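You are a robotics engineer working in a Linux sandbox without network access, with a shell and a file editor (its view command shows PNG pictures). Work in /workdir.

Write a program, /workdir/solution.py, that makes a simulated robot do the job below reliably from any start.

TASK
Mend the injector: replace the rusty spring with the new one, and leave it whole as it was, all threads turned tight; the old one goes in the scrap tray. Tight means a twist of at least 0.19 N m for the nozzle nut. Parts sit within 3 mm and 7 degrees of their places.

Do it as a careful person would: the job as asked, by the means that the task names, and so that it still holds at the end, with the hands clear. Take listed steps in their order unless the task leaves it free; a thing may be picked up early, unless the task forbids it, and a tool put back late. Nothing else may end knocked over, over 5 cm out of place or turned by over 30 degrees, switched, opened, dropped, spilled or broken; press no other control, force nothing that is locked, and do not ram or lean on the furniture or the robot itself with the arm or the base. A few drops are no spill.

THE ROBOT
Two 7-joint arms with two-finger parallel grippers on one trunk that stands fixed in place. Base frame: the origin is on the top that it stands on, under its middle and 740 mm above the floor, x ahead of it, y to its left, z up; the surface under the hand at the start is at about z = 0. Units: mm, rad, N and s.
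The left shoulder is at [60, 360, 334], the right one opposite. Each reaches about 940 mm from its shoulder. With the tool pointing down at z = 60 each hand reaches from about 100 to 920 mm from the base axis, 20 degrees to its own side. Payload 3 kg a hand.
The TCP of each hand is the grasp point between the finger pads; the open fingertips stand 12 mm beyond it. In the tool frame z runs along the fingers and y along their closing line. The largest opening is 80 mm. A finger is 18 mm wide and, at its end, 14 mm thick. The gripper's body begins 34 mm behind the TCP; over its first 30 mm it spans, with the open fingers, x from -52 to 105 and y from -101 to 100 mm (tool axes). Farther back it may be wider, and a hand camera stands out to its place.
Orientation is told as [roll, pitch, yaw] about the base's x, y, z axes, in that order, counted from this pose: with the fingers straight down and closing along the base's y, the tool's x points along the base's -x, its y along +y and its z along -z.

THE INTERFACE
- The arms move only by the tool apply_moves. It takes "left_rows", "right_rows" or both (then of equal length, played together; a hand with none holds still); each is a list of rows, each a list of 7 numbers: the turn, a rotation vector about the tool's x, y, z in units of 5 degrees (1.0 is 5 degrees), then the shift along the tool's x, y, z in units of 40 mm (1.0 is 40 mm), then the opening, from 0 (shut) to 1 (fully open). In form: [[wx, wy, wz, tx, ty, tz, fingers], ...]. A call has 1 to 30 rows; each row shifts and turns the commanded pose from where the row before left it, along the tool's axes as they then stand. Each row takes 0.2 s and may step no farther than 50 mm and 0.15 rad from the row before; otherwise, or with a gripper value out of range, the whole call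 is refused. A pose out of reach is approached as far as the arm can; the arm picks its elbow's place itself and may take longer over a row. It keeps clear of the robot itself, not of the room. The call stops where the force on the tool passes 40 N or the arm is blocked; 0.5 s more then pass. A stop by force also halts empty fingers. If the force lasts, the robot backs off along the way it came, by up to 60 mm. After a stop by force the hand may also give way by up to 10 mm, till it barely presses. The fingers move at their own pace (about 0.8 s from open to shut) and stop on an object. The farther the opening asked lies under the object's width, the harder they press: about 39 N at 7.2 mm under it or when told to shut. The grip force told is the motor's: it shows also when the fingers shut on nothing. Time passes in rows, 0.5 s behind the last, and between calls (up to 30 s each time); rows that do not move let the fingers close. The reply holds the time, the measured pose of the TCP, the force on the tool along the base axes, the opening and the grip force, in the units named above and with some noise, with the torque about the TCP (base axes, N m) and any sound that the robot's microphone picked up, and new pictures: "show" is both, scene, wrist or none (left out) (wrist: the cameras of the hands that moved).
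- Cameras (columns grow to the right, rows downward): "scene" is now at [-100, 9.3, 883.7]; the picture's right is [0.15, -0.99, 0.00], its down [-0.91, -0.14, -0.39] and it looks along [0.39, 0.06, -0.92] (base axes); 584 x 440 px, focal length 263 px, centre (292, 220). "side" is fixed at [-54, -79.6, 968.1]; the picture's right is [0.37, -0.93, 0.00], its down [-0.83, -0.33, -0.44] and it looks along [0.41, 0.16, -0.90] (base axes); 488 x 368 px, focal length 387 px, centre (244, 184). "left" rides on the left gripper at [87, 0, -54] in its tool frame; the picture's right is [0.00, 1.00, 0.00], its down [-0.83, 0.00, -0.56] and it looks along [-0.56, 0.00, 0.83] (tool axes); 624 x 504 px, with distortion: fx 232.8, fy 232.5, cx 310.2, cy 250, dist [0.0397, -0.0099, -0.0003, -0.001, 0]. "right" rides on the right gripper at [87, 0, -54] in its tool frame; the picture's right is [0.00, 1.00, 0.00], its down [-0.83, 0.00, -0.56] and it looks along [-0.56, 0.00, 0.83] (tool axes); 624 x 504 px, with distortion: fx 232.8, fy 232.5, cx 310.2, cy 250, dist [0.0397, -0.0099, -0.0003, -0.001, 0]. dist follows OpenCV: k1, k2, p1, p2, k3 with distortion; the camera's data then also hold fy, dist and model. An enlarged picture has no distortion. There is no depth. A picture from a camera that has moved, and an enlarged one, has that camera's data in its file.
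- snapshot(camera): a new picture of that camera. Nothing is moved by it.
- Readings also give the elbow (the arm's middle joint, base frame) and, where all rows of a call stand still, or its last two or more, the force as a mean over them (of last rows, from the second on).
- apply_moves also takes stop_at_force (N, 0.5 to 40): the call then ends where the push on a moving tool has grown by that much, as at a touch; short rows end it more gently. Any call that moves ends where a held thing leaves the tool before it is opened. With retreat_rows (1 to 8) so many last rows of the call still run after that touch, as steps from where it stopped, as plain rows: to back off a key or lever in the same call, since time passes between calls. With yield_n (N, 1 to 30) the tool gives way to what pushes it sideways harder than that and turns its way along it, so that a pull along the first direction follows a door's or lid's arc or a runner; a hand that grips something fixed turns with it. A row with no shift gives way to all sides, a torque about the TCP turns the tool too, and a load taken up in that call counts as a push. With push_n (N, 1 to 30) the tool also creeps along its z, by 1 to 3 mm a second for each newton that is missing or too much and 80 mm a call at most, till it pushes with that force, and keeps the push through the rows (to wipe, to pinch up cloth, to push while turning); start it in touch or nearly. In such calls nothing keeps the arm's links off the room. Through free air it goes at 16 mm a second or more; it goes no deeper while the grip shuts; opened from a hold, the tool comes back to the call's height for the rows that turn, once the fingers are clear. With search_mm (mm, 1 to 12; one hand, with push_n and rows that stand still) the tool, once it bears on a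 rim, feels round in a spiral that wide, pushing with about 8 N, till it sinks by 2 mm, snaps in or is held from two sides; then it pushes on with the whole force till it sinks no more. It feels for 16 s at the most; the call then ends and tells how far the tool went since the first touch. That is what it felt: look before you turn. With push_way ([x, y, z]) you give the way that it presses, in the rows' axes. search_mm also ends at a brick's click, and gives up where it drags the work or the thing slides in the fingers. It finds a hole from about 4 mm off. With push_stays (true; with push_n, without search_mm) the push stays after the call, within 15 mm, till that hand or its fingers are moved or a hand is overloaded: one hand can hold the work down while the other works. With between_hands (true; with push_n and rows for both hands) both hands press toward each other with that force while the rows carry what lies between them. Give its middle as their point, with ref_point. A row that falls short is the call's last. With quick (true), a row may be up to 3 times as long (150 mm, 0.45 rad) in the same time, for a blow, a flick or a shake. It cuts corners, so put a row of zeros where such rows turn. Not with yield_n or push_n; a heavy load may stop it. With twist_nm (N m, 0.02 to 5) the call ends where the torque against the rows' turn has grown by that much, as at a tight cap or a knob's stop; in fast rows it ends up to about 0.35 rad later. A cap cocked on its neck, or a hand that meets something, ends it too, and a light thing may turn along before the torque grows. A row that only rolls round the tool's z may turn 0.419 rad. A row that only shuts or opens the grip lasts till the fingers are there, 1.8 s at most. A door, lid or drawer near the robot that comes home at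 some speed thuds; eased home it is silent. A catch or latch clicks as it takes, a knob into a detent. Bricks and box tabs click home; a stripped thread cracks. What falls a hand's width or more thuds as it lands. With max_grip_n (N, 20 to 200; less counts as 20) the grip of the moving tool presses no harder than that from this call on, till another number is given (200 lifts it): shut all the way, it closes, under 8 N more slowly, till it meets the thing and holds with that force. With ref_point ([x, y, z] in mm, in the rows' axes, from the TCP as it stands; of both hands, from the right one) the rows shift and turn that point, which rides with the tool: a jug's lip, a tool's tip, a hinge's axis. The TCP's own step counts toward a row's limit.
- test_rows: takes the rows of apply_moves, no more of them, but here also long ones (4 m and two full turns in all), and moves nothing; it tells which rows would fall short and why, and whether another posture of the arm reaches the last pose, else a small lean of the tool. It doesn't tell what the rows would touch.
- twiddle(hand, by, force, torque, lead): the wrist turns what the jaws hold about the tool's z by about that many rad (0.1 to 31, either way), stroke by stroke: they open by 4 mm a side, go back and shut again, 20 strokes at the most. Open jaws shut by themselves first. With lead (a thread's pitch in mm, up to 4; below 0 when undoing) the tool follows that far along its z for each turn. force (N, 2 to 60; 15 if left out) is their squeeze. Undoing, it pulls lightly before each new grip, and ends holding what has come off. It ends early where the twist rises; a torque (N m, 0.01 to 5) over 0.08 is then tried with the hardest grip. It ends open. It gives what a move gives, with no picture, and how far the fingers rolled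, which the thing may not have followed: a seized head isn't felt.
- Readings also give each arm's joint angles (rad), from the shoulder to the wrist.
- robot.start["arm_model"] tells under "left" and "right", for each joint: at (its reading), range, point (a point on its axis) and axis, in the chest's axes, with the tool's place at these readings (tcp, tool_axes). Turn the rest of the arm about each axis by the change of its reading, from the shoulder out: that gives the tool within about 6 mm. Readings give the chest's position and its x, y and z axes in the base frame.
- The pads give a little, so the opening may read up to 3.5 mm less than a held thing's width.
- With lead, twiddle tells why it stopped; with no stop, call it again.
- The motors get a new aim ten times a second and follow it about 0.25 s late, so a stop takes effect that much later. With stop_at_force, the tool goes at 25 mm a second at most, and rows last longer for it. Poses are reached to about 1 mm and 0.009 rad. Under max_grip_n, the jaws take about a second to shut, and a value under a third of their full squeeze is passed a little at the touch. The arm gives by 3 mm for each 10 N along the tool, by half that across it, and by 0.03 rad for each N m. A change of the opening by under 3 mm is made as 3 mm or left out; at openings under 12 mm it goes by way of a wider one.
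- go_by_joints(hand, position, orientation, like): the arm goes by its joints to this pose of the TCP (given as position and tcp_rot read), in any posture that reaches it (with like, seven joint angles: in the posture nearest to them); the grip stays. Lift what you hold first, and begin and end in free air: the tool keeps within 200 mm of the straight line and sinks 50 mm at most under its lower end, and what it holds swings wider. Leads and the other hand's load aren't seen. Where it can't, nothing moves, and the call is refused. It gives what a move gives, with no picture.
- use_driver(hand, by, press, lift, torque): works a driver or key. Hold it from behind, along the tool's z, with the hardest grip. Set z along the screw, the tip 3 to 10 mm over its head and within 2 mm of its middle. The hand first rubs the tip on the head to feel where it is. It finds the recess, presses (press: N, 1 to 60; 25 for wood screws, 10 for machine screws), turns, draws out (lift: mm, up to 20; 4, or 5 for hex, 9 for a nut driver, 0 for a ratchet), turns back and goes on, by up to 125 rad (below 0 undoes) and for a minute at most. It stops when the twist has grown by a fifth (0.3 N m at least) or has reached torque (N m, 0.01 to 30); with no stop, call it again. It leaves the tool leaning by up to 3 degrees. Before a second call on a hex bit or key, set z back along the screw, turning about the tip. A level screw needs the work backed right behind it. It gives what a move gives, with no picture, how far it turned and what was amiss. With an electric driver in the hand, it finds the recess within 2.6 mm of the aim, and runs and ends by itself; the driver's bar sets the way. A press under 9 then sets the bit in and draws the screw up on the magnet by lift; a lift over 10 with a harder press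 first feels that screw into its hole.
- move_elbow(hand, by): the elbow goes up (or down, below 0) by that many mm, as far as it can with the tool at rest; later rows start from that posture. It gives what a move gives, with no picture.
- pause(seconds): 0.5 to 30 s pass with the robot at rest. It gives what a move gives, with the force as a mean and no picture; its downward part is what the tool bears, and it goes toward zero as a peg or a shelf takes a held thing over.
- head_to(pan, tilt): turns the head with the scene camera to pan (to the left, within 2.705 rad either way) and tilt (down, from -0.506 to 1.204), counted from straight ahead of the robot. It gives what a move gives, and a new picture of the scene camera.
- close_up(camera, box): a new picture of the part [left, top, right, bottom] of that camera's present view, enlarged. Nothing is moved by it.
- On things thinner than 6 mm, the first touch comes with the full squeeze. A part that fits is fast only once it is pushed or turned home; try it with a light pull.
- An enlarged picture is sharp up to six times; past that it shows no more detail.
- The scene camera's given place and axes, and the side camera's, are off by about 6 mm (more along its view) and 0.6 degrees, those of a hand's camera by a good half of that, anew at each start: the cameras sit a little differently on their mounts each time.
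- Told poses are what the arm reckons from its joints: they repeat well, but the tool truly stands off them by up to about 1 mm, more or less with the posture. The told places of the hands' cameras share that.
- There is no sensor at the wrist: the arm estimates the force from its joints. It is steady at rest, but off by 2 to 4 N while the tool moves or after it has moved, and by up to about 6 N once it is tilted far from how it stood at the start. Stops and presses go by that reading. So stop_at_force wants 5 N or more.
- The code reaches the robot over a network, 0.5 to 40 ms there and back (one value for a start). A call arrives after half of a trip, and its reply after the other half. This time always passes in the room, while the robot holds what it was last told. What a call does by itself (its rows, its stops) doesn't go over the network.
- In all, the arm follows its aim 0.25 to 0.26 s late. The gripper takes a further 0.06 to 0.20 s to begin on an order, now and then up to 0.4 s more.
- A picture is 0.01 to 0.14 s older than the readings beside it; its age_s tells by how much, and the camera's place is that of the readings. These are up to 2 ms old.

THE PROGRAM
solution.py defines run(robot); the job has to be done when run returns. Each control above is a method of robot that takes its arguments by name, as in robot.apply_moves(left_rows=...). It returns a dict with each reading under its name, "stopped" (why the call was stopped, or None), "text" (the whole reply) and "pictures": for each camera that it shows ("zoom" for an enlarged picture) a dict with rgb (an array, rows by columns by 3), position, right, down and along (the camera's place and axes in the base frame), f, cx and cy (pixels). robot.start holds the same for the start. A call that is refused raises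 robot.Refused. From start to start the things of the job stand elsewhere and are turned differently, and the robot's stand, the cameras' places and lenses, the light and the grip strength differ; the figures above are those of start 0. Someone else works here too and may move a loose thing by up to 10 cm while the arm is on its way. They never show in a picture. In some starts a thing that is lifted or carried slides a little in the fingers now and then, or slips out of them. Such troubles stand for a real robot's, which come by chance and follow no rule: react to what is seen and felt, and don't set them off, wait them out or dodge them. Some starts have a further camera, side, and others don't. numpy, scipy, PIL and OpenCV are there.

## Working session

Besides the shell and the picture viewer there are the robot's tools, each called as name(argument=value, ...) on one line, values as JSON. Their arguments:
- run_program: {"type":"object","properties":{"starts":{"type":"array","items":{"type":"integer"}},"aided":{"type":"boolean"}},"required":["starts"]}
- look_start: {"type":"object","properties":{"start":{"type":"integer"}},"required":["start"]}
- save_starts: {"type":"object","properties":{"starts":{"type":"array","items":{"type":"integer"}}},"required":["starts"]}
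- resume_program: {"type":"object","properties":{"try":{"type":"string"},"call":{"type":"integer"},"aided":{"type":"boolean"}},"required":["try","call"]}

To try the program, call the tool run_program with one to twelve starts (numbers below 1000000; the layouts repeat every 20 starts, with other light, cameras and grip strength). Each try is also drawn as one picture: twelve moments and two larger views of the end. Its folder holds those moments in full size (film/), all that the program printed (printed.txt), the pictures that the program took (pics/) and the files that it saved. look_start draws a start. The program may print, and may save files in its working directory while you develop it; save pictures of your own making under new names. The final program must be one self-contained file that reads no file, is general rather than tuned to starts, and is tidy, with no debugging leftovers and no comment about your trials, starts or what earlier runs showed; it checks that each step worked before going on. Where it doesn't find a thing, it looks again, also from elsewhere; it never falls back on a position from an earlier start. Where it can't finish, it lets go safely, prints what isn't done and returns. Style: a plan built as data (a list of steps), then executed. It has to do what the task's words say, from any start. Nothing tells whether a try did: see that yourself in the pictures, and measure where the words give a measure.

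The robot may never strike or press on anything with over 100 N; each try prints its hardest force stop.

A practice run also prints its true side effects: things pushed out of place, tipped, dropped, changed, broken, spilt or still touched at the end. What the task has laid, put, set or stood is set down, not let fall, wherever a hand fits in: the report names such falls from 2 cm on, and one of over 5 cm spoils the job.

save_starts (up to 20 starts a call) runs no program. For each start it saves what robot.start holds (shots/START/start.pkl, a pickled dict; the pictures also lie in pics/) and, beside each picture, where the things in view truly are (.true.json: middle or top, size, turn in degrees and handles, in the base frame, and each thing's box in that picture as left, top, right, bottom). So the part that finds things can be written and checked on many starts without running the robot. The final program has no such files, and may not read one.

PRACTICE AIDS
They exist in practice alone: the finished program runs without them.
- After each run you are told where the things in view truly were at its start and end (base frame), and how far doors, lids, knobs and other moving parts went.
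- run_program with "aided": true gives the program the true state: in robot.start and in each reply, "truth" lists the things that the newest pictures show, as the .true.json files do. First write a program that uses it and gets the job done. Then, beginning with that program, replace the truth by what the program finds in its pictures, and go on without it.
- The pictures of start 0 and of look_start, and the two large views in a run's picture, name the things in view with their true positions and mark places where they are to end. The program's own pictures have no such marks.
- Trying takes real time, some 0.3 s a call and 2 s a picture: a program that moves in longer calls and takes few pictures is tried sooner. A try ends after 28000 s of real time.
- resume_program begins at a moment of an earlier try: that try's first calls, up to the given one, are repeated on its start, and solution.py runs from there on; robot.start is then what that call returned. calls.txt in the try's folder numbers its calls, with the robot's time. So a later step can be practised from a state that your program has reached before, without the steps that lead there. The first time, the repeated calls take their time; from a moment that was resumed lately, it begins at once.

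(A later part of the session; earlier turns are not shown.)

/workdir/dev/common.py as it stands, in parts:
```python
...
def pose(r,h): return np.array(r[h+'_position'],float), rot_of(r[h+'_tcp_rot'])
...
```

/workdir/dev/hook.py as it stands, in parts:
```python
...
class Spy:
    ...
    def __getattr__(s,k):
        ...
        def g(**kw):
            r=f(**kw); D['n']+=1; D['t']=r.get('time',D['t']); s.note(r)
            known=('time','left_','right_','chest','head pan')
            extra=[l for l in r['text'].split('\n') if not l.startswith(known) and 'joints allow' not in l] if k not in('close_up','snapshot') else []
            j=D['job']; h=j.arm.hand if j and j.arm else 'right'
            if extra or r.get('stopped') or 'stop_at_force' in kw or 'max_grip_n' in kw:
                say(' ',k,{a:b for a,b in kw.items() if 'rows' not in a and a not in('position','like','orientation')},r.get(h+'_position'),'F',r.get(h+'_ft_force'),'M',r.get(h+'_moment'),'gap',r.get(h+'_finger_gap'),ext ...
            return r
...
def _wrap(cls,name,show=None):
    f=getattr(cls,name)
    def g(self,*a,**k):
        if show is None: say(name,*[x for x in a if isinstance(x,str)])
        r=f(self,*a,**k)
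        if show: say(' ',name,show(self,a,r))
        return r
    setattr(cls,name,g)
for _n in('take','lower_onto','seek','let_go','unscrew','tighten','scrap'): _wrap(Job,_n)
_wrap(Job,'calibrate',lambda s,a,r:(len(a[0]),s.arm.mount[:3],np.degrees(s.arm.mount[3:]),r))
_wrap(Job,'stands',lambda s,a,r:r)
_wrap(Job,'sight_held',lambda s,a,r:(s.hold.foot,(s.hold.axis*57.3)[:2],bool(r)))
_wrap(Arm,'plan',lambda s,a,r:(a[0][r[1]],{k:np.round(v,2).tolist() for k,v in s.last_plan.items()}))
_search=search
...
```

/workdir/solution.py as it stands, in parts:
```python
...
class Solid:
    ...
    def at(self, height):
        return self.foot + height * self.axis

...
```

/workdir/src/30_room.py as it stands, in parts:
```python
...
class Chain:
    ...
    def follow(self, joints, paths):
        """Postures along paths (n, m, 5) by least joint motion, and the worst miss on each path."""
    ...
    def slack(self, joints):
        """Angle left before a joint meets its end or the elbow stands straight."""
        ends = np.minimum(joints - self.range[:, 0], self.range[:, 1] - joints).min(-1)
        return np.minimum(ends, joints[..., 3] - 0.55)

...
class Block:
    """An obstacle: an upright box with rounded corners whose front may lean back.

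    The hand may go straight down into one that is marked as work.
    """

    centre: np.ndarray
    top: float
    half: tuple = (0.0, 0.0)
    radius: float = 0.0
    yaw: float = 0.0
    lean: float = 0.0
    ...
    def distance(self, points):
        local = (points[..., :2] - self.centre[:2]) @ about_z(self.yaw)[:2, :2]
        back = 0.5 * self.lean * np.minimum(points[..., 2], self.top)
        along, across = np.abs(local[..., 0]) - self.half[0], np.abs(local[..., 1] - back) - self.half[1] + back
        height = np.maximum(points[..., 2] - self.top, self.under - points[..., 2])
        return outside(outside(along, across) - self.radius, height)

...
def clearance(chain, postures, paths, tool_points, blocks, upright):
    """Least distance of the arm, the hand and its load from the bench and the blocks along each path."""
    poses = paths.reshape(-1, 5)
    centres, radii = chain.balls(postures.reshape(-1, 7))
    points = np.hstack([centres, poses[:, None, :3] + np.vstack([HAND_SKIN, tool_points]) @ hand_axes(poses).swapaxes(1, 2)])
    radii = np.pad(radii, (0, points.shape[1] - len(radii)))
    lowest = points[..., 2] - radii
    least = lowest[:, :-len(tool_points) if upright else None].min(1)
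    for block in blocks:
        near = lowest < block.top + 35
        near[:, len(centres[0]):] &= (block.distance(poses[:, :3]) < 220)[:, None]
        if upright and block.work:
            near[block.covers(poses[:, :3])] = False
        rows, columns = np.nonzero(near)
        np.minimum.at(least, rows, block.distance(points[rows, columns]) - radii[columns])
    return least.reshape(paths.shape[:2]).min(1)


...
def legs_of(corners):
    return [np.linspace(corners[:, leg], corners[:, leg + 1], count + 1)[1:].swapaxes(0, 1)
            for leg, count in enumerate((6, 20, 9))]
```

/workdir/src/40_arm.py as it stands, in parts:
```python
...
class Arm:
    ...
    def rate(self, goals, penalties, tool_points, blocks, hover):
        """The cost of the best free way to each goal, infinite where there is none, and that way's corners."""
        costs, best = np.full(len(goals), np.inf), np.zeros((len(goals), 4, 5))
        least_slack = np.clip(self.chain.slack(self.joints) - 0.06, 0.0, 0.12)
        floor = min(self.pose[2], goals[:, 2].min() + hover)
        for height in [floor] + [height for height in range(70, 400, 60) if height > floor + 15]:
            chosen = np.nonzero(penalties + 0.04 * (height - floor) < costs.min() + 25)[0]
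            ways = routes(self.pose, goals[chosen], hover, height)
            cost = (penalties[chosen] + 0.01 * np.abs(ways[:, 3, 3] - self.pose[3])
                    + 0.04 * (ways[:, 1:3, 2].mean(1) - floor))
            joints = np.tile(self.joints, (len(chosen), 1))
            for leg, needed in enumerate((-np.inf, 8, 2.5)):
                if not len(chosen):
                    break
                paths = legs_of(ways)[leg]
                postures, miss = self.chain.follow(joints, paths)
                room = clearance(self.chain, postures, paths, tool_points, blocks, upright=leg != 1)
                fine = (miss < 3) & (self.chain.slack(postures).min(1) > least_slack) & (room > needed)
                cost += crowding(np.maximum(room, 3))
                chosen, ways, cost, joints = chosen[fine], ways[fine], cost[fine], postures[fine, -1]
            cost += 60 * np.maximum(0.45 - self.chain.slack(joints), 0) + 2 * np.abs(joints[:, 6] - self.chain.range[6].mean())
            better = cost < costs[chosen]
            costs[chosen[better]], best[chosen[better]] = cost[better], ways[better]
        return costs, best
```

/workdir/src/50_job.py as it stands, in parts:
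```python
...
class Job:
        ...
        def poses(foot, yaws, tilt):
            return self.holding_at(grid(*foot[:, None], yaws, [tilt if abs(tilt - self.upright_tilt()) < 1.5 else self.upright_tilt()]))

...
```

```bash
cd /workdir; sed -n 1,300p src/50_job.py
```

```text
# ---------------------------------------------------------------- the job

@dataclass
class Part:
    """A part of the injector; heights are counted from its foot."""

    shape: Shape
    home: float         # height of its foot in the injector
    grip: float         # where the TCP goes when it stands
    side_grip: float    # where the TCP goes when it lies
    slant: float = 65   # how far the fingers may be off its axis when it is fitted

    @property
    def width(self):
        return 2 * self.shape.radius


PARTS = {
    "rusty spring": Part(SPRING, 96, 24, 15),
    "new spring": Part(SPRING, 96, 27, 22),
    "spring seat": Part(SEAT, 120, 19.5, 12, slant=22),
    "spring cage": Part(CAGE, 96, 38, 30),
    "nozzle": Part(NOZZLE, 144, 15, 17),
    "nozzle nut": Part(NUT, 85, 70, 62),
}
BODY_FOOT, THREAD_START, THREAD_PITCH = 68, 91.3, 1.25
TIGHTENING_TORQUE = 0.4
TRAY_FLOOR = 4
SEEN = 0.42
FIRM = 1e-3


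def stand_blocks(centre, yaw):
    """The stand, with the injector's inlet on the side that its yaw points to."""
    sizes = [(10, (35, 57)), (6, (13, 79)), (59, (23, 45)), (77, (10, 42)), (69, (22, 22))]
    inlet = Block(centre + 20 * about_z(yaw)[:, 0], 52, (17, 9), yaw=yaw)
    return [Block(centre, top, half, yaw=yaw) for top, half in sizes] + [inlet]


def tray_blocks(tray):
    walls = [((x, y), (5, 55) if x else (70, 5)) for x, y in ((-64, 0), (64, 0), (0, -49), (0, 49))]
    return [tray] + [Block(tray.centre + about_z(tray.yaw)[:, :2] @ at, tray.top, half, yaw=tray.yaw) for at, half in walls]


def block_round(solid):
    way = solid.top - solid.middle
    return Block(solid.middle, solid.hull()[:, 2].max(), (np.hypot(*way[:2]), 0), solid.shape.radius, bearing_of(way), work=True)


class Job:
    def __init__(self, robot):
        self.robot = robot
        self.arm = None
        self.fixed, self.leaflet, self.tray = [], None, None
        self.solids = {}        # where each part last rested
        self.overviews = []     # poses of the hand, with what its camera saw there at the outset
        self.spots = None       # bare places on the bench
        self.held = None        # the name of the part in the fingers
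        self.hold = None        # that part in the tool's frame
        self.bound_for = None   # and at the place that it is being lowered to

    # ------------------------------------------------------------ getting about

    def blocks(self):
        return (self.fixed + ([self.leaflet] if self.leaflet else []) + (tray_blocks(self.tray) if self.tray else [])
                + [block_round(solid) for name, solid in self.solids.items() if name != self.held])

    def tool_points(self):
        return np.vstack([finger_skin(self.arm.gap), self.hold.hull()]) if self.held else finger_skin(self.arm.opening)

    def go(self, *corners, **options):
        """Move the hand; tells whether it got there, and notices a part that leaves the fingers."""
        arrived = self.arm.move(*corners, **options)
        if self.held and self.arm.gap < 2:
            raise Lost(f"the {self.held} has left the fingers")
        return arrived

    def guarded(self, goal, step=2.5, force=9):
        return self.go(goal, step=step, stop_at_force=force)

    def travel(self, goals, penalties=0.0, hover=0.0):
        """Go to hover above the best of the goals, and tell which one that is."""
        for attempt in range(2):
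            self.arm.raise_elbow()
            costs, ways = self.arm.rate(goals, penalties + np.zeros(len(goals)), self.tool_points(), self.blocks(), hover)
            index = costs.argmin()
            if costs[index] == np.inf:
                raise NoWay("there is no free way for the arm")
            if self.go(*ways[index, 1:3], goals[index] + [0, 0, hover, 0, 0], step=20 if self.held else 40):
                return index
        raise NoWay(f"the arm is held up on its way ({self.arm.reply['stopped']})")

    def yaws(self, point, step=15):
        return self.arm.middle_yaw(point) + spread(150, step)

    def hover_over(self, point, turn_by, leeway):
        """Bring the TCP to about a point, with the wrist turned by about so much from its middle."""
        shifts = spread(leeway, max(leeway, 1))
        changes = grid(shifts, shifts, [0, leeway], spread(45, 15), [0])
        self.travel(np.array([*point, self.arm.middle_yaw(point) + turn_by, 0]) + changes,
                    np.linalg.norm(changes * [1, 1, 1, 2, 0], axis=1) / 12)

    def overview(self, point, turn_by):
        self.hover_over(at_height(point, SAFE_HEIGHT), turn_by, 60)
        return self.arm.pose.copy(), self.arm.look()

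    # ------------------------------------------------------------ survey

    def find_injector(self):
        """Choose the arm, and return its first sighting of the nut and the injector's rough place."""
        arms = [Arm(self.robot, hand) for hand in ("left", "right")]
        views = [View(self.robot.start["pictures"]["scene"])]
        places = area((450, 0), 560, 12)
        for attempt in range(4):
            rough = at_height(search(views, STAND_FROM_AFAR, places, (12, 12, 0))[0], 0)
            self.arm, idle = sorted(arms, key=lambda arm: abs(apart(rough, arm.chain.shoulder) - 550))
            idle.stow(rough)
            self.fixed = [Block(np.array([-70, 0]), 950, radius=60), Block(np.array([-20, 0]), 150, (25, 0), 45)]
            self.fixed += self.arm.bulk(False) + idle.bulk(True)
            self.arm.move(self.arm.raised(max(self.arm.pose[2], SAFE_HEIGHT)))
            self.overviews = [self.overview(rough, -120)]
            place, score = search([self.overviews[0][1]], STAND_PATTERN, area(rough, 60, 8, range(0, 180, 15)), (8, 8, 15))
            sightings = self.sight_nut(place) if score > 0.4 else []
            if sightings:
                return sightings, place
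            places = places[apart(places, rough) > 40]
            self.arm.stow(rough)
            views = [View(self.robot.head_to(pan=pan, tilt=1.0)["pictures"]["scene"]) for pan in (-0.4, 0.4)]
        raise Trouble("the injector is not to be seen")

    def sight_nut(self, place):
        guess = Solid(NUT, at_height(place, PARTS["nozzle nut"].home))
        view = self.arm.look_at(guess.hull(16))
        nut = fit(view, guess, [18, 18, 15, 0, 0, 0], [20, 20, 20, 0.01, 0.01, FIRM])
        return [(view, view.axes @ (nut.top - view.origin))] if nut.score > 0.55 else []

    def calibrate(self, sightings):
        """Measure the hand camera's mount; returns the injector's place on the bench."""
        if len(sightings) < 2:
            raise Trouble("the nozzle nut is not clearly seen")
        self.arm.mount, place = calibrate(*zip(*sightings), PARTS["nozzle nut"].home + NUT.height)
        for _, view in self.overviews:
            view.remount(self.arm.mount)
        return at_height(place, 0)

    def find(self, name, views, pattern, places, steps, least):
        """Search the views for a pattern; where that fails and the hand is empty, look from round about."""
        place, score = search(views, pattern, places, steps)
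        for way in RIM[::8]:
            if score < least and not self.held:
                with suppress(NoWay):
                    views = [self.overview(places.mean(0) + 130 * way, turn_by)[1] for turn_by in (-70, 70)]
                    place, score = search(views, pattern, places, steps)
        if score < least:
            raise Trouble(f"the {name} is not to be seen")
        return place

    def find_leaflet(self, views, centre):
        places = area(centre, 400, 14, range(0, 360, 6))
        facing = np.abs(wrapped(places[:, 2] + 90 - bearing_of(places - centre))) < 66
        edge = self.find("leaflet", views, LEAFLET_PATTERN, places[facing], (14, 14, 6), 0.35)
        self.leaflet = Block(at_height(edge, 0) + 97 * about_z(edge[2])[:, 1], 270, (215, 101), yaw=edge[2], lean=0.58)

    def find_tray(self, views, centre, reach):
        place = self.find("scrap tray", views, TRAY_PATTERN, area(centre, reach, 10, range(0, 180, 12)), (10, 10, 12), 0.25)
        self.tray = Block(at_height(place, 0), 29, (68, 53), yaw=place[2], work=True)

    def survey(self):
        sightings, place = self.find_injector()
        for turn_by in (0, 120):
            self.overviews.append(self.overview(place, turn_by))
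            sightings += self.sight_nut(place)
        views = [view for _, view in self.overviews]
        centre = self.calibrate(sightings)
        self.find_leaflet(views, centre)
        for turn_by in (120, 0, -120):
            self.hover_over(at_height(centre, 205), turn_by, 0)
            sightings += self.sight_nut(centre)
        centre = self.calibrate(sightings)

        yaw = search(views, STAND_PATTERN, area(centre, 0, 1, range(0, 180, 6)), (0, 0, 6))[0][2]
        to_leaflet = bearing_of(self.leaflet.centre - centre)
        self.fixed += stand_blocks(centre, min(yaw - 90, yaw + 90, key=lambda side: abs(wrapped(side - to_leaflet))))
        self.solids = {name: Solid(part.shape, at_height(centre, part.home)) for name, part in PARTS.items()}
        self.solids["body"] = Solid(BODY, at_height(centre, BODY_FOOT))
        self.find_tray(views, centre, 400)
        place = self.find("new spring", views, SPRING_PATTERN, area(centre, 350, 6), (6, 6, 0), 0.45)
        self.solids["new spring"] = Solid(SPRING, at_height(place, 0))
        self.spots = bare_spots(views, centre, 280, 36)

    # ------------------------------------------------------------ looking at parts

    def others(self, name, near):
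        return [solid for other, solid in self.solids.items()
                if other not in (name, self.held) and apart(solid.foot, near) < 110] + self.load()

    def load(self):
        return [self.carried(self.arm.position, self.arm.axes)] if self.held else []

    def carried(self, tcp, axes):
        return Solid(self.hold.shape, tcp + axes @ self.hold.foot, axes @ self.hold.axis)

    def sight(self, name, view=None, span=6.0):
        """Find a part near its known place, also if it sits a little high or askew; tells whether it is there."""
        guess = self.solids[name]
        view = view or self.arm.look_at(guess.hull(span + 2))
        others = self.others(name, guess.foot)
        found = fit(view, guess, [span, span, 0, 0, 0, 0.1 * (guess.lean > 20)], [span, span, 0.05, 0.01, 0.01, 0.1], others=others)
        if found.score < 0.6 and guess.foot[2] > 40:
            askew = fit(view, guess, [4, 4, 8, 0.2, 0.2, 0], [4, 4, 6, 0.15, 0.15, FIRM], guess.middle, others=others)
            found = askew if askew.score > found.score + 0.15 else found
        if found.score > SEEN:
            self.solids[name] = found
        return found.score > SEEN

    def sight_held(self, also=np.zeros((0, 3))):
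        """Measure how the held part sits in the fingers, and return the picture."""
        view = self.arm.look_at(np.vstack([self.load()[0].hull(8), also]))
        guess, axes = self.carried(view.tcp, view.tool_axes), about_z(self.arm.pose[3])
        found = fit(view, guess, [2, 1, 0, 0, 0, 0], [2, 1, 0.25, 0.005, 0.02, 0.005], view.tcp, axes)
        slid = fit(view, guess, [5, 0, 10, 0, 0.25, 0], [5, 1, 9, 0.01, 0.2, 0.01], view.tcp, axes)
        found = slid if slid.score > found.score + 0.08 else found
        if found.score > SEEN - 0.1:
            self.note_hold(found, view.tcp, view.tool_axes)
        return view

    def note_hold(self, solid, tcp, axes):
        self.hold = Solid(solid.shape, (solid.foot - tcp) @ axes, solid.axis @ axes)

    def seek(self, name, likely):
        """Find a part again: at the likely places first, then wherever the bench has changed."""
        near = self.arm.position
        for self.solids[name] in likely:
            with suppress(NoWay):
                self.hover_over(at_height(self.solids[name].foot, self.pile_top(self.solids[name].foot) + 50), 0, 30)
                if self.sight(name):
                    return
        del self.solids[name]
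        views = []
        for pose, _ in self.overviews:
            self.travel(pose[None])
            views.append(self.arm.look())
        self.find_leaflet(views, self.solids["body"].foot)
        self.find_tray(views, self.tray.centre, 150)
        shape, before = PARTS[name].shape, [view for _, view in self.overviews]
        known = [solid.hull(3) for solid in self.solids.values()] + [self.leaflet.hull()]
        known += [Solid(NUT, at_height(self.solids["body"].foot, height)).hull(3) for height in (85, 102)]
        for place in changed_places(before, views, near, known, shape.height, 8):
            with suppress(NoWay):
                found = self.inspect(shape, at_height(place, TRAY_FLOOR * self.tray.covers(place)))
                if found.score > 0.47 and all(np.linalg.norm(found.middle - other.middle) > 10 for other in self.solids.values()):
                    self.solids[name] = found
                    return
        raise Trouble(f"the {name} is not to be seen")

    def inspect(self, shape, place):
        views = []
        for turn_by in (-60, 60):
            self.hover_over(at_height(place, 130), turn_by, 60)
            views.append(self.arm.look_at(np.vstack([place + RIM * (0.7 * shape.height + 18) + z * UP for z in (0, 35)])))
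        return recognise(views, shape, place)

    def pile_top(self, point):
        tops = [solid.hull()[:, 2].max() for name, solid in self.solids.items()
                if name != self.held and apart(solid.middle, point) < 9]
        return max(tops + [point[2]])

    # ------------------------------------------------------------ taking and putting

    def grips(self, name, solid):
        """Poses for gripping a part, and penalties by how far the hand will then have to tilt to stand it up."""
        part, lean = PARTS[name], solid.lean
        if 20 < lean < 160:
            point = solid.at(part.grip if lean < 60 else part.side_grip)
            poses = grid(*point[:, None], bearing_of(solid.axis) + np.array([0, 180]), np.arange(-30, 51, 5))
            slant = np.abs(poses[:, 4] + np.where(poses[:, 3] == poses[0, 3], -lean, lean))
            penalties = 0.5 * slant + 60 * (slant > part.slant)
        elif lean < 20:
            point = solid.at(part.grip)
            poses = grid(*point[:, None], self.yaws(point, 10), spread(min(40, part.slant - 2), 8) if point[2] < 60 else [0])
            penalties = 0.3 * np.abs(poses[:, 4])
        else:
            point = solid.at(8)
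            poses = grid(*point[:, None], self.yaws(point), [-45, -40, -35])
            penalties = np.zeros(len(poses))
        tilts = np.radians(np.abs(poses[:, 4]))
        poses[:, 2] = np.maximum(poses[:, 2], solid.base + 2 + 12 * np.cos(tilts) + 9 * np.sin(tilts))
        return self.arm.within_wrist(poses), penalties

    def take(self, name):
        for attempt in range(4):
            self.arm.opening = PARTS[name].width + (17, 9)[attempt // 2]
            goals, penalties = self.grips(name, self.solids[name])
            try:
                planned = goals[self.travel(goals, penalties, hover=45)]
            except NoWay:
                continue
            if not self.sight(name):
```

```bash
cd /workdir; sed -n 300,564p src/50_job.py; cat dev/mock.py
```

```text
            if not self.sight(name):
                raise Lost(f"the {name} is not where it was")
            goals = self.grips(name, self.solids[name])[0]
            goal = goals[np.linalg.norm(goals - planned, axis=1).argmin()]
            if np.abs(goal - planned).max() > 4:
                continue
            self.go(goal + [0, 0, 45, 0, 0])
            if self.guarded(goal, step=5) and self.pull(name):
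                return
            self.let_go()
        raise Trouble(f"the {name} could not be taken")

    def pull(self, name):
        """Grip a part and draw it straight up, clear of what it stood on; tells whether it came."""
        solid = self.solids[name]
        self.note_hold(solid, self.arm.position, self.arm.axes)
        self.hold.foot[1] -= self.hold.at(PARTS[name].side_grip)[1]
        self.arm.set_fingers(0)
        self.held = name
        rise = self.pile_top(at_height(solid.middle, solid.base)) - solid.base + 16
        came = self.guarded(self.arm.raised(self.arm.pose[2] + rise), step=5, force=20)
        if came:
            self.sight_held()
        return came

    def let_go(self):
        if self.held:
            self.arm.set_fingers(PARTS[self.held].width + 11)
            self.held = None
        self.go(self.arm.raised(self.arm.pose[2] + 45), step=20)

    def upright_tilt(self):
        """The tilt of the hand at which the held part stands upright."""
        return np.degrees(np.arctan2(self.hold.axis[0], -self.hold.axis[2]))

    def holding_at(self, poses):
        """Poses of the hand that bring the held part's foot to where the given poses would bring the TCP."""
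        return np.column_stack([poses[:, :3] - hand_axes(poses) @ self.hold.foot, poses[:, 3:]])

    def stand_at(self, feet, penalties, under):
        """Carry the held part to one of the feet and lower it there, upright; returns it as it then stands."""
        if abs(self.upright_tilt()) > PARTS[self.held].slant:
            raise NoWay(f"the {self.held} lies across the fingers")

        def poses(foot, yaws, tilt):
            return self.holding_at(grid(*foot[:, None], yaws, [tilt if abs(tilt - self.upright_tilt()) < 1.5 else self.upright_tilt()]))

        goals = np.vstack([poses(foot, self.yaws(foot), round(self.arm.pose[4])) for foot in feet])
        hover, each = self.pile_top(feet[0]) - feet[0][2] + 16, len(goals) // len(feet)
        foot = feet[self.travel(goals, np.repeat(penalties, each), hover) // each].copy()
        self.bound_for = Solid(self.hold.shape, foot)
        for attempt in range(6):
            if under:
                if self.sight(under, self.sight_held(self.solids[under].hull(3)[-24:]), 3.0):
                    foot[:2] = self.solids[under].top[:2]
            else:
                self.sight_held()
            goal = poses(foot, self.arm.pose[3:4], self.arm.pose[4])[0]
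            above = goal + [0, 0, hover, 0, 0]
            if np.abs(above - self.arm.pose).max() < 3:
                self.go(above - [0, 0, 11, 0, 0], step=10)
                self.guarded(goal - [0, 0, 0.4, 0, 0])
                if self.arm.position[2] < goal[2] + 2.5:
                    return Solid(self.hold.shape, foot)
            self.go(above, step=10)
        raise Trouble(f"the {self.held} does not go into its place")

    def lay_down(self):
        """Lay the held part on the bench so that the next grip on it can be a better one."""
        name, upright = self.held, self.upright_tilt()
        options = [(solid, [*solid.foot, bearing_of(solid.axis) + back, wrapped(upright + sign * solid.lean)])
                   for spot in self.free_spots(name, 4)[0] for solid in self.hold.shape.resting(spot)
                   for back, sign in ((0, 1), (180, -1)) if 20 < solid.lean < 160 and -32 < wrapped(upright + sign * solid.lean) < 58]
        if not options:
            raise Trouble(f"the {name} cannot be turned upright")
        goals = self.arm.within_wrist(self.holding_at(np.array([pose for _, pose in options])))
        regrips = [min(zip(*self.grips(name, solid)), key=lambda grip: grip[1] + 0.6 * max(grip[0][4] - 45, 0)) for solid, _ in options]
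        later = self.arm.rate(*map(np.array, zip(*regrips)), finger_skin(PARTS[name].width + 17), self.blocks(), 45)[0]
        index = self.travel(goals, np.minimum(later, 300), hover=25)
        self.guarded(goals[index] - [0, 0, 0.4, 0, 0])
        self.solids[name] = options[index][0]
        self.let_go()

    def settled(self, name):
        """Whether a part that was just let go stands upright at the height that it should."""
        guess = self.solids[name]
        view = self.arm.look_at(guess.hull(7))
        found = fit(view, guess, [3, 3, 3, 0, 0, 0], [3, 3, 3, 0.05, 0.05, FIRM], others=self.others(name, guess.foot))
        return found.score > SEEN and abs(found.foot[2] - guess.foot[2]) < 2.5 and found.lean < 5 and self.sight(name, view, 3.0)

    def handle(self, name, put, done=lambda: False):
        """Take a part and put it away, through slips, regrips and searches; put() tells whether it worked."""
        for attempt in range(9):
            self.bound_for = None
            try:
                if self.held != name:
                    if done():
                        return
                    self.take(name)
                try:
                    if put():
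                        return
                except NoWay:
                    self.lay_down()
            except Lost:
                likely = [solid for solid in (self.bound_for, self.solids[name]) if solid and self.held]
                self.let_go()
                self.seek(name, likely)
        raise Trouble(f"the {name} could not be put in its place")

    def put_upright(self, name, feet, penalties=0.0, under=None):
        self.solids[name] = self.stand_at(feet, penalties, under)
        self.let_go()
        return self.settled(name)

    def free_spots(self, name, count):
        """Bare spots near the injector, well within reach and apart from other things, and their costs."""
        cost = 0.06 * apart(self.spots, self.solids["body"].foot)
        cost += 0.12 * np.maximum(np.abs(apart(self.spots, self.arm.chain.shoulder) - 610) - 120, 0)
        room = 85 + 0.8 * PARTS[name].shape.height
        gaps = [(apart(self.spots, solid.middle), room + 30 * (other == "new spring"))
                for other, solid in self.solids.items() if other != name and solid.base < 40]
        gaps += [(apart(self.spots, self.tray.centre), room + 30), (self.tray.distance(self.spots), 60)]
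        gaps += [(block.distance(self.spots + 50 * UP), 100) for block in self.fixed + [self.leaflet]]
        for gap, wanted in gaps:
            cost += np.where(gap < 40, np.inf, 0.2 * np.maximum(wanted - gap, 0) / (1 + 3 * (wanted == 100)))
        chosen = []
        for index in np.argsort(cost):
            if len(chosen) < count and cost[index] < np.inf and all(apart(self.spots[chosen], self.spots[index]) > 45):
                chosen.append(index)
        if not chosen:
            raise Trouble("there is no free spot on the bench")
        return self.spots[chosen], cost[chosen]

    # ------------------------------------------------------------ steps of the plan

    def park(self, name, upright):
        """Stand a part on the bench; unless it has to be upright, it may stay where it has fallen."""
        self.handle(name, lambda: self.put_upright(name, *self.free_spots(name, 8)),
                    lambda: self.solids[name].base < 20 and not upright)

    def fit_on(self, name, under, sink):
        """Put a part on another so that its foot lies that far below the other's top."""
        def put():
            top = self.solids[under].top
            return self.put_upright(name, [top - sink * UP], under=under)

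        self.handle(name, put)

    def scrap(self, name):
        def put():
            foot = at_height(self.tray.centre, TRAY_FLOOR)
            goals = grid(*foot[:, None], self.yaws(foot), self.arm.pose[4] + spread(30, 10))
            axes = hand_axes(goals)
            goals[:, :2] -= (axes @ self.hold.middle)[:, :2]
            goals[:, 2] -= (axes @ self.tool_points().T)[:, 2].min(1)
            goal = goals[self.travel(goals, 0.8 * np.abs(goals[:, 4] - self.arm.pose[4]), hover=110)]
            self.find_tray([self.arm.look()], foot, 150)
            if apart(self.tray.centre, foot) > 12:
                return False
            self.sight_held()
            self.go(goal + [0, 0, 35, 0, 0], step=20)
            self.guarded(goal)
            self.solids[name] = self.load()[0]
            self.let_go()
            if not self.sight(name, span=12):
                raise Lost(f"the {name} is not where it was put")
            return in_tray()

        def in_tray():
            return self.solids[name].base < 10 and self.tray.distance(self.solids[name].middle * [1, 1, 0]) < -8

        self.handle(name, put, in_tray)

    def turn_nut(self, by, **options):
        """Twiddle the nut, starting with room in the wrist for a stroke that way; returns why that ended."""
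        part = PARTS["nozzle nut"]
        point = self.solids["nozzle nut"].at(part.grip)
        pose = np.array([*point, self.arm.middle_yaw(point) + 75 * np.sign(by), 0])
        self.arm.set_fingers(part.width + 20)
        if np.linalg.norm(self.arm.pose[:3] - point) > 9:
            self.travel(pose[None], hover=45)
            if not self.guarded(pose, step=5):
                raise Trouble("the fingers do not go round the nozzle nut")
        self.go(pose)
        self.arm.raise_elbow()
        self.arm.twiddle(by=by, force=30, lead=np.sign(by) * THREAD_PITCH, **options)
        return self.arm.reply["stopped"] or ""

    def nut_height(self):
        guess = self.solids["nozzle nut"]
        guess = Solid(NUT, at_height(guess.foot, self.arm.position[2] - PARTS["nozzle nut"].grip))
        found = fit(self.arm.look_at(guess.hull(8)), guess, [2, 2, 8, 0, 0, 0], [1, 1, 8, 0.02, 0.02, FIRM])
        if found.score < SEEN:
            raise Trouble("the nozzle nut is not clearly seen")
        self.solids["nozzle nut"] = found
        return found.foot[2]

    def unscrew(self, name):
        for attempt in range(8):
            off = "come off" in self.turn_nut(-31)
            if self.nut_height() > THREAD_START - 1 or off:
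                with suppress(Lost):
                    if self.pull(name):
                        self.go(self.arm.pose - [0, 0, 0, 0.6 * (self.arm.pose[3] - self.arm.middle_yaw(self.arm.pose[:3])), 0])
                        return
                if self.arm.gap < 2:
                    self.let_go()
                    return self.seek(name, [Solid(NUT, at_height(self.solids[name].foot, THREAD_START))])
                self.held = None
        raise Trouble(f"the {name} does not come off")

    def tighten(self, name):
        firm = 0
        for attempt in range(12):
            stopped = "torque asked for" in self.turn_nut(2 if firm else 31, torque=TIGHTENING_TORQUE)
            seated = self.nut_height() < PARTS[name].home + 1.5
            firm = firm + 1 if stopped else 0
            if firm == 2 and seated:
                return
            if firm == 2:
                self.turn_nut(-7)
                firm = 0
        raise Trouble(f"the {name} does not come tight")

    def withdraw(self):
        """Set down what is still held, and take the hand clear."""
        if self.held and self.arm.gap > 2:
            try:
                self.put_upright(self.held, *self.free_spots(self.held, 8))
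            except Trouble:
                self.guarded(self.arm.raised(12), step=5)
        self.let_go()
        self.go(self.arm.raised(max(self.arm.pose[2], SAFE_HEIGHT)))


PLAN = [
    ("find the injector, the new spring and the tray", Job.survey, ()),
    ("unscrew the nozzle nut", Job.unscrew, ("nozzle nut",)),
    ("stand the nozzle nut on the bench", Job.park, ("nozzle nut", True)),
    ("put the nozzle on the bench", Job.park, ("nozzle", False)),
    ("put the spring cage on the bench", Job.park, ("spring cage", False)),
    ("rest the spring seat on the nut", Job.fit_on, ("spring seat", "nozzle nut", 6)),
    ("put the rusty spring in the scrap tray", Job.scrap, ("rusty spring",)),
    ("fit the new spring", Job.fit_on, ("new spring", "body", 8)),
    ("fit the spring seat", Job.fit_on, ("spring seat", "new spring", 6)),
    ("fit the spring cage", Job.fit_on, ("spring cage", "spring seat", 54)),
    ("fit the nozzle", Job.fit_on, ("nozzle", "spring cage", 0)),
    ("set the nozzle nut on its thread", Job.fit_on, ("nozzle nut", "nozzle", 183 - THREAD_START)),
    ("screw the nozzle nut tight", Job.tighten, ("nozzle nut",)),
    ("take the hand clear", Job.withdraw, ()),
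]


def run(robot):
    job = Job(robot)
    for index, (title, action, arguments) in enumerate(PLAN):
        try:
            action(job, *arguments)
        except (Trouble, robot.Refused) as trouble:
            print(f"Stopped: {trouble}. Not done: {'; '.join(step[0] for step in PLAN[index:])}.")
            with suppress(Trouble, robot.Refused):
                job.withdraw()
            return
        print(f"Done: {title}.")
# kinematic mock: python3 dev/mock.py start [start...]
exec(open('/workdir/dev/lib.py').read())
import traceback,os
LAY=json.load(open('/workdir/dev/layouts.json'))
class Mock:
    class Refused(Exception): pass
    def __init__(s,n):
        s.start=pickle.load(open(f'/workdir/shots/{n}/start.pkl','rb')); s.T=LAY[str(n)]; s.r={k:v for k,v in s.start.items() if k!='pictures'}
        s.A={h:Arm(Fake(s.start),h) for h in('left','right')}; s.q={h:a.joints for h,a in s.A.items()}; s.cmd={h:(a.position,a.axes) for h,a in s.A.items()}
        c=np.array(s.T['injector'][:2]); s.S={k:Solid(p.shape,at_height(c,p.home)) for k,p in PARTS.items()}; s.S['new spring']=Solid(SPRING,at_height(s.T['new spring'],0)); s.S['body']=Solid(BODY,at_height(c,68))
        s.held=None; s.carry=0; s.rng=np.random.default_rng(n+int(os.environ.get('SEED',0))*100); s.drop=s.rng.integers(1,12) if os.environ.get('SEED') else -1; s.gap=80; s.t=0; s.n=0; s.h='right'; s.qs=[]
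    def go(s,h,p,R):
        ch=s.A[h].chain; q=s.q[h][None]
        for _ in range(4):
            pts,ax,tcp,tool=ch.frames(q); m=np.hstack([(p-tcp)/300,turn_of(R@tool.swapaxes(1,2))]); J=np.concatenate([np.cross(ax,tcp[:,None]-pts)/300,ax],2)
            q=q+(J@np.linalg.solve(J.swapaxes(1,2)@J+1e-5*np.eye(6),m[...,None]))[...,0]
        if ch.slack(q)[0]<0: print('   !! joint end',q)
        s.q[h]=q[0]; s.cmd[h]=(p,R); s.qs.append(q[0])
        if s.held: s.S[s.held]=Solid(s.hold.shape,p+R@s.hold.foot,R@s.hold.axis)
    def reply(s,h,stopped=None):
        p,R=s.cmd[h]; s.n+=1; s.h=h
        s.r=dict(s.r,**{h+'_position':p,h+'_tcp_rot':Rotation.from_matrix(R@FINGERS_DOWN).as_euler('xyz'),h+'_joint angles':s.q[h],h+'_finger_gap':s.gap,'stopped':stopped,'text':'','time':s.t}); return s.r
    def fingers(s,h,g):
        p,R=s.cmd[h]
        if s.gap==0 and g<5: return
        if g<5 and not s.held:
            k=min(PARTS,key=lambda k:np.linalg.norm(s.S[k].at(PARTS[k].grip if s.S[k].lean<30 else s.S[k].shape.height/2)-p)); o=s.S[k]
            if np.linalg.norm(o.middle-p)>40: s.gap=0; return
            s.held=k; s.carry+=1; s.run=0; s.hold=Solid(o.shape,(o.foot-p)@R,o.axis@R); s.gap=PARTS[k].width
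        elif g>5: s.held=None; s.gap=g
    def apply_moves(s,left_rows=None,right_rows=None,**k):
        h='left' if left_rows else 'right'
        for r in np.array(left_rows or right_rows):
            p,R=s.cmd[h]; w=np.radians(r[:3]*5); assert np.linalg.norm(w)<.15 and np.linalg.norm(r[3:6])*40<50,r
            s.go(h,p+R@r[3:6]*40,R@turn(w)); s.fingers(h,r[6]*80); s.t+=.2
            if s.held and s.carry==s.drop and np.hypot(*(R@r[3:6])[:2])>.2:
                while 1:
                    at=at_height(p,0)+[*s.rng.normal(0,70,2),0]; sh=s.S[s.held].shape; L=s.rng.choice(sh.rests[1:3] if sh is SPRING else [x for x in sh.rests if x]); o=[x for x in sh.resting(at) if abs(x.lean-L)<1]; o=o[s.rng.integers(len(o))]
                    if min(b.distance(o.hull()).min() for b in J.blocks())>1: break
                print(f'   DROP {s.held} lean {o.lean:.0f} bearing {bearing_of(o.axis):.0f} at {at.round()} room {min(b.distance(o.hull()).min() for b in J.blocks()):.0f}'); s.S[s.held]=o; s.lost=s.held; s.held=None; s.gap=0; s.drop=-1; return s.reply(h,'left the tool')
        s.t+=.5; return s.reply(h)
    def go_by_joints(s,hand,position,orientation,like):
        s.q[hand]=np.array(like); s.cmd[hand]=(np.array(position),Rotation.from_euler('xyz',orientation).as_matrix()@FINGERS_DOWN); return s.reply(hand)
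    def twiddle(s,hand,by,lead,**k):
        nut=s.S['nozzle nut']; z=np.clip(nut.foot[2]-2.5*lead,85,91.3); p,R=s.cmd[hand]; p=p+(z-nut.foot[2])*UP; nut.foot=at_height(nut.foot,z); s.t+=70
        for i in range(10): R=R@turn(np.sign(by)*.2618*UP); s.go(hand,p,R)
        s.gap=57
        if z>91.2 and by<0: s.fingers(hand,0); return s.reply(hand,'come off')
        return s.reply(hand,'torque asked for' if z<85.1 else None)
    def move_elbow(s,hand,by):
        ch=s.A[hand].chain; p,R=s.cmd[hand]; s.t+=2; s.elb=getattr(s,'elb',0)+1
        for _ in range(150):
            q=s.q[hand]; pts,ax,tcp,tool=ch.frames(q[None]); J_=np.concatenate([np.cross(ax,tcp[:,None]-pts)/300,ax],2)[0]; n=np.linalg.svd(J_.T)[2][-1]
            c=max((q+.03*n,q-.03*n),key=lambda x:ch.frames(x[None])[0][0,3,2])
            if ch.slack(c)<.03 or ch.frames(c[None])[0][0,3,2]<pts[0,3,2]+.02: break
            s.q[hand]=c; s.go(hand,p,R)
        return s.reply(hand)
    def pause(s,seconds): return s.reply(s.h)
    def pic(s,h):
        a=s.A[h]; p,R=s.cmd[h]; r,d,al=a.camera_axes@R.T; s.n+=1
        return dict(a.lens,position=p+R@a.camera_place,right=r,down=d,along=al,rgb=np.zeros((504,624,3),np.uint8))
    def snapshot(s,camera): return dict(pictures={camera:s.pic(camera)})
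    def close_up(s,camera,box): return dict(pictures=dict(zoom=s.pic(camera)))
def fit(view,guess,span,doubt,pivot=None,axes=None,others=()):
    o=min((o for o in M.S.values() if o.shape is guess.shape),key=lambda o:np.linalg.norm(o.foot-guess.foot))
    return Solid(o.shape,o.foot.copy(),o.axis.copy(),.8) if np.linalg.norm(o.foot-guess.foot)<max(span)+6 else Solid(o.shape,guess.foot,guess.axis,.1)
def search(views,pattern,places,steps):
    T=M.T
    if pattern is LEAFLET_PATTERN: l=T['leaflet']; return np.array([*(np.array(l[:2])-96.5*about_z(l[2])[:2,1]),l[2]]),.8
    if pattern is SPRING_PATTERN: return at_height(M.S['new spring'].foot,0),.9
    return np.array(T['scrap tray' if pattern is TRAY_PATTERN else 'injector'],float),.8
def bare_spots(views,centre,reach,room):
    P=area(centre,reach,10); T=M.T; l=T['leaflet']; c=np.array(T['injector'][:2]); sg=1 if T['injector'][2]<0 else -1
    B=[Block(np.array(l),10,(210,97),yaw=l[2]),Block(np.array(T['scrap tray']),10,(75,60),yaw=T['scrap tray'][2]),Block(c,10,(40,100)),Block(np.array(T['new spring']),10,radius=25),Block(c+sg*np.array([95,140]),10,radius=35),Block(np.array([60,360]),10,radius=120),Block(np.array([60,-360]),10,radius=120),Block(np.array([-40,0]),10,radius=110)]
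    return P[np.min([b.distance(P) for b in B],0)>room]
def changed_places(b,a,near,known,size,count): return [at_height(M.S[M.lost].middle,0)]
def recognise(views,shape,place): o=M.S[M.lost]; return Solid(o.shape,o.foot,o.axis,.8)
_rate=Arm.rate
def rate(s,goals,pen,tp,blocks,hover):
    c,w=_rate(s,goals,pen,tp,blocks,hover); i=c.argmin(); who=sys._getframe(2).f_code.co_name
    if c[i]==np.inf: print('   no way',who,J.held,goals[0].round()); return c,w
    q=s.joints; R=[]
    for k,P in enumerate(legs_of(w[i:i+1])):
        Q,_=s.chain.follow(q,P); q=Q[:,-1]; R.append(round(clearance(s.chain,Q,P,tp,blocks,k!=1)[0]))
    if VERB or R[2]<6 or R[0]<4 or s.chain.slack(q)[0]<.2 or abs(goals[i,4])>20: print('  ',who,J.held,goals[i].round(),'z',w[i,1:3,2].round(),'room',R,'slack',s.chain.slack(q).round(2),'cost',c[i].round())
    return c,w
Arm.rate=rate
_i=Job.__init__
def init(s,r):
    global J; _i(s,r); J=s
Job.__init__=init
VERB=os.environ.get('V'); _print=print
def print(*a):
    if VERB or not str(a[0]).startswith('Done'): _print(*[str(x)[:260] for x in a])
if __name__=='__main__':
  for n in sys.argv[1:]:
    M=Mock(int(n)); PL=[]; t0=time.time(); _print('start',n)
    try: run(M)
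    except Exception: _print(traceback.format_exc()[-900:])
    _print('   sim',round(M.t),'calls',M.n,'elbow',getattr(M,'elb',0),'cpu',round(time.time()-t0),'q3,q5 max',np.abs(np.array(M.qs)[:,[2,4]]).max(0))
```

```bash
cd /workdir; python3 - <<'E'
s=open('dev/hook.py').read()
s=s.replace("for _n in('take','lower_onto','seek','let_go','unscrew','tighten','scrap'): _wrap(Job,_n)","for _n in('take','stand_at','seek','let_go','unscrew','tighten','scrap','lay_down','inspect'): _wrap(Job,_n)")
s=s.replace("_wrap(Job,'stands',lambda s,a,r:r)","_wrap(Job,'settled',lambda s,a,r:r)")
s=s.replace("""_wrap(Arm,'plan',lambda s,a,r:(a[0][r[1]],{k:np.round(v,2).tolist() for k,v in s.last_plan.items()}))""",
"""def _rated(s,a,r):
    c,w=r; i=c.argmin()
    if c[i]==np.inf: return 'NO WAY',a[0][0],len(a[0]),s.joints*57.3
    q=s.joints; R=[]
    for k,P in enumerate(legs_of(w[i:i+1])):
        Q,_=s.chain.follow(q,P); q=Q[:,-1]; R.append(round(clearance(s.chain,Q,P,a[2],a[3],k!=1)[0]))
    return f"{a[0][i]} z {w[i,1:3,2].round()} room {R} slack {s.chain.slack(q)[0]:.2f} cost {c[i]:.0f} q {(q[0]*57.3).round()}"
_wrap(Arm,'rate',_rated)""")
s=s.replace("if extra or r.get('stopped') or 'stop_at_force' in kw or 'max_grip_n' in kw:","if extra or r.get('stopped') or 'stop_at_force' in kw or 'max_grip_n' in kw or k in('twiddle','move_elbow'):")
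s=s.replace("'gap',r.get(h+'_finger_gap'),extra)","'gap',r.get(h+'_finger_gap'),extra,*([(np.array(r[h+'_joint angles'])*57.3).round()] if k in('twiddle','move_elbow') else []))")
open('dev/hook.py','w').write(s)
E
V=1 python3 dev/mock.py 1 2>&1 | cut -c1-200
```

```text
start 1
   hover_over None [305.  30. 350. -17.   0.] z [351. 350.] room [298, 83, 83] slack [0.72] cost 4.0
   hover_over None [305.  30. 350. 103.   0.] z [350. 350.] room [83, 84, 96] slack [0.71] cost 1.0
   hover_over None [305.  30. 350. 223.   0.] z [350. 350.] room [96, 96, 106] slack [0.71] cost 5.0
   hover_over None [305.  30. 205. 223.   0.] z [350. 205.] room [106, 106, 108] slack [0.53] cost 7.0
   hover_over None [305.  30. 205. 103.   0.] z [205. 205.] room [108, 107, 107] slack [0.53] cost 1.0
   hover_over None [305.  30. 205. -17.   0.] z [205. 205.] room [107, 107, 107] slack [0.53] cost 5.0
Done: find the injector, the new spring and the tray.
   turn_nut None [305.  30. 155.  28.   0.] z [250. 250.] room [103, 104, 91] slack [0.51] cost 5.0
Done: unscrew the nozzle nut.
   stand_at nozzle nut [345. 230.  70. 124.   0.] z [310. 310.] room [98, 97, 75] slack [1.03] cost 22.0
Done: stand the nozzle nut on the bench.
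   take None [305.  30. 159. 103.   0.] z [250. 250.] room [115, 101, 91] slack [0.51] cost 6.0
   stand_at nozzle [225. 240.  15. 135.   0.] z [250. 250.] room [95, 63, 46] slack [0.97] cost 23.0
Done: put the nozzle on the bench.
   take None [305.  30. 134. 113.   0.] z [190. 190.] room [63, 30, 81] slack [0.5] cost 7.0
   stand_at spring cage [425. 100.  38.  -8.   0.] z [250. 250.] room [100, 104, 22] slack [0.91] cost 29.0
Done: put the spring cage on the bench.
   take None [305.  30. 140. 103.   0.] z [250. 250.] room [66, 100, 81] slack [0.5] cost 8.0
   stand_at spring seat [345. 230.  94. 109.   0.] z [190. 190.] room [92, 102, 103] slack [1.07] cost 3.0
Done: rest the spring seat on the nut.
   take None [305.  30. 120. 103.   0.] z [190. 190.] room [134, 95, 32] slack [0.5] cost 3.0
   put rusty spring [ 215. -100.   30.   74.   20.] z [190. 190.] room [91, 46, 26] slack [0.28] cost 34.0
Done: put the rusty spring in the scrap tray.
   take None [219.  96.  27. 186.  24.] z [130. 130.] room [26, 34, 36] slack [0.69] cost 14.0
   stand_at new spring [305.  30. 123. 148.  24.] z [190. 190.] room [48, 51, 19] slack [0.59] cost 15.0
Done: fit the new spring.
   take None [345. 230.  94. 129.   0.] z [190. 190.] room [77, 91, 108] slack [1.02] cost 2.0
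   stand_at spring seat [305.  30. 139. 118.   0.] z [190. 190.] room [139, 95, 81] slack [0.5] cost 3.0
Done: fit the spring seat.
   take None [425. 100.  38. -13.   0.] z [190. 190.] room [94, 29, 30] slack [0.71] cost 14.0
   stand_at spring cage [305.  30. 133. 103.   0.] z [250. 250.] room [50, 94, 18] slack [0.5] cost 18.0
Done: fit the spring cage.
   take None [225. 240.  15. 140.   0.] z [190. 190.] room [93, 31, 38] slack [0.92] cost 7.0
   stand_at nozzle [305.  30. 158. 103.   0.] z [250. 250.] room [51, 53, 91] slack [0.51] cost 9.0
Done: fit the nozzle.
   take None [345. 230.  70. 109.   0.] z [250. 250.] room [110, 104, 80] slack [1.04] cost 6.0
   stand_at nozzle nut [305.  30. 160. 103.   0.] z [310. 310.] room [101, 103, 13] slack [0.51] cost 25.0
Done: set the nozzle nut on its thread.
   turn_nut None [305.  30. 159. 178.   0.] z [250. 250.] room [110, 111, 91] slack [0.51] cost 5.0
Done: screw the nozzle nut tight.
Done: take the hand clear.
   sim 641 calls 188 elbow 1 cpu 46 q3,q5 max [0.67 1.43]
```

```bash
cd /workdir; python3 - <<'E'
import re
def sub(f,a,b):
    s=open(f).read(); assert a in s,(f,a); open(f,'w').write(s.replace(a,b))
sub('src/40_arm.py',"""        floor = min(self.pose[2], goals[:, 2].min() + hover)
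        for height in [floor] + [height for height in range(70, 400, 60) if height > floor + 15]:
            chosen = np.nonzero(penalties + 0.04 * (height - floor) < costs.min() + 25)[0]
""","""        floor, level = sorted([self.pose[2], goals[:, 2].min() + hover])
        for height in [floor, level] + [level + more for more in (30, 70, 130, 210, 300) if level + more < 420]:
            chosen = np.nonzero(penalties + 0.08 * (height - level) < costs.min() + 15)[0]
""")
sub('src/40_arm.py',"+ 0.04 * (ways[:, 1:3, 2].mean(1) - floor))","+ 0.08 * (ways[:, 1:3, 2].mean(1) - floor))")
sub('src/30_room.py',"np.minimum.at(least, rows, block.distance(points[rows, columns]) - radii[columns])",
 "np.minimum.at(least, rows, (block.distance(points[rows, columns]) - radii[columns]) * (1.6 if block.work else 1))")
sub('src/30_room.py',"    The hand may go straight down into one that is marked as work.","    One that is marked as work is known closely: less room will do, and the hand may go straight down into it.")
sub('src/50_job.py',"penalties = 0.3 * np.abs(poses[:, 4])","penalties = 0.7 * np.abs(poses[:, 4])")
sub('src/50_job.py',"solid.base)) - solid.base + 16","solid.base)) - solid.base + 18")
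sub('src/50_job.py',"feet[0][2] + 16,","feet[0][2] + 18,")
sub('src/50_job.py',"above - [0, 0, 11, 0, 0]","above - [0, 0, 13, 0, 0]")
E
(V=1 python3 dev/mock.py 1 2>&1 | cut -c1-200 | grep -v Done > /tmp/a.txt &) ; python3 dev/mock.py 12 0 2>&1 | cut -c1-200; cat /tmp/a.txt
```

```text
start 12
   no way take None [157. 228.  27. -24. -40.]
   no way take None [157. 228.  27. -24. -40.]
   no way take None [157. 228.  27. -24. -40.]
   no way take None [157. 228.  27. -24. -40.]
Stopped: the new spring could not be taken. Not done: fit the new spring; fit the spring seat; fit the spring cage; fit the nozzle; set the nozzle nut on its thread; screw the nozzle nut tight; take t
   sim 281 calls 100 elbow 0 cpu 109 q3,q5 max [0.65 0.43]
start 0
   take None [203.  97.  27. 188.  24.] z [144. 144.] room [44, 42, 10] slack [0.67] cost 47.0
   stand_at new spring [255.  80. 123. 156.  24.] z [149. 149.] room [13, 29, 19] slack [0.65] cost 35.0
   sim 613 calls 185 elbow 0 cpu 47 q3,q5 max [0.5  1.36]
start 1
   hover_over None [305.  30. 350. -17.   0.] z [351. 350.] room [298, 83, 83] slack [0.72] cost 4.0
   hover_over None [305.  30. 350. 103.   0.] z [350. 350.] room [83, 84, 96] slack [0.71] cost 1.0
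   hover_over None [305.  30. 350. 223.   0.] z [350. 350.] room [96, 96, 106] slack [0.71] cost 5.0
   hover_over None [305.  30. 205. 223.   0.] z [350. 205.] room [106, 106, 108] slack [0.53] cost 10.0
   hover_over None [305.  30. 205. 103.   0.] z [205. 205.] room [108, 107, 107] slack [0.53] cost 1.0
   hover_over None [305.  30. 205. -17.   0.] z [205. 205.] room [107, 107, 107] slack [0.53] cost 5.0
   turn_nut None [305.  30. 155.  28.   0.] z [205. 205.] room [106, 30, 91] slack [0.51] cost 5.0
   stand_at nozzle nut [345. 230.  70. 124.   0.] z [271. 271.] room [99, 29, 92] slack [1.03] cost 29.0
   take None [305.  30. 159. 103.   0.] z [234. 234.] room [135, 102, 91] slack [0.51] cost 10.0
   stand_at nozzle [225. 240.  15. 135.   0.] z [183. 183.] room [94, 29, 49] slack [0.97] cost 28.0
   take None [305.  30. 134. 113.   0.] z [ 60. 179.] room [75, 25, 81] slack [0.5] cost 9.0
   stand_at spring cage [425. 100.  38.  -8.   0.] z [206. 206.] room [104, 29, 22] slack [0.93] cost 36.0
   take None [305.  30. 140. 103.   0.] z [184. 184.] room [67, 36, 81] slack [0.5] cost 9.0
   stand_at spring seat [345. 230.  94. 124.   0.] z [164. 164.] room [92, 29, 114] slack [1.05] cost 6.0
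   take None [305.  30. 120. 113.   0.] z [139. 165.] room [140, 38, 31] slack [0.5] cost 3.0
   put rusty spring [ 215. -100.   30.   74.   20.] z [176. 176.] room [91, 42, 26] slack [0.29] cost 35.0
   take None [219.  96.  27. 186.   0.] z [105. 105.] room [26, 29, 20] slack [0.67] cost 18.0
   stand_at new spring [305.  30. 123. 103.   0.] z [149. 149.] room [39, 29, 19] slack [0.5] cost 20.0
   take None [345. 230.  94. 109.   0.] z [168. 139.] room [92, 38, 103] slack [1.09] cost 1.0
   stand_at spring seat [305.  30. 139. 103.   0.] z [163. 163.] room [118, 29, 81] slack [0.5] cost 6.0
   take None [425. 100.  38. -13.   0.] z [184. 184.] room [94, 36, 30] slack [0.99] cost 14.0
   stand_at spring cage [305.  30. 133. 103.   0.] z [205. 205.] room [46, 29, 18] slack [0.5] cost 24.0
   take None [225. 240.  15. 120.   0.] z [178. 178.] room [93, 31, 40] slack [1.] cost 11.0
   stand_at nozzle [305.  30. 158. 103.   0.] z [182. 182.] room [50, 29, 91] slack [0.51] cost 14.0
   take None [345. 230.  70.  99.   0.] z [232. 232.] room [111, 104, 85] slack [1.04] cost 10.0
   stand_at nozzle nut [305.  30. 160. 103.   0.] z [269. 269.] room [114, 29, 13] slack [0.51] cost 33.0
   turn_nut None [305.  30. 159. 178.   0.] z [204. 204.] room [111, 31, 91] slack [0.51] cost 5.0
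   sim 626 calls 186 elbow 1 cpu 76 q3,q5 max [0.79 0.78]
```

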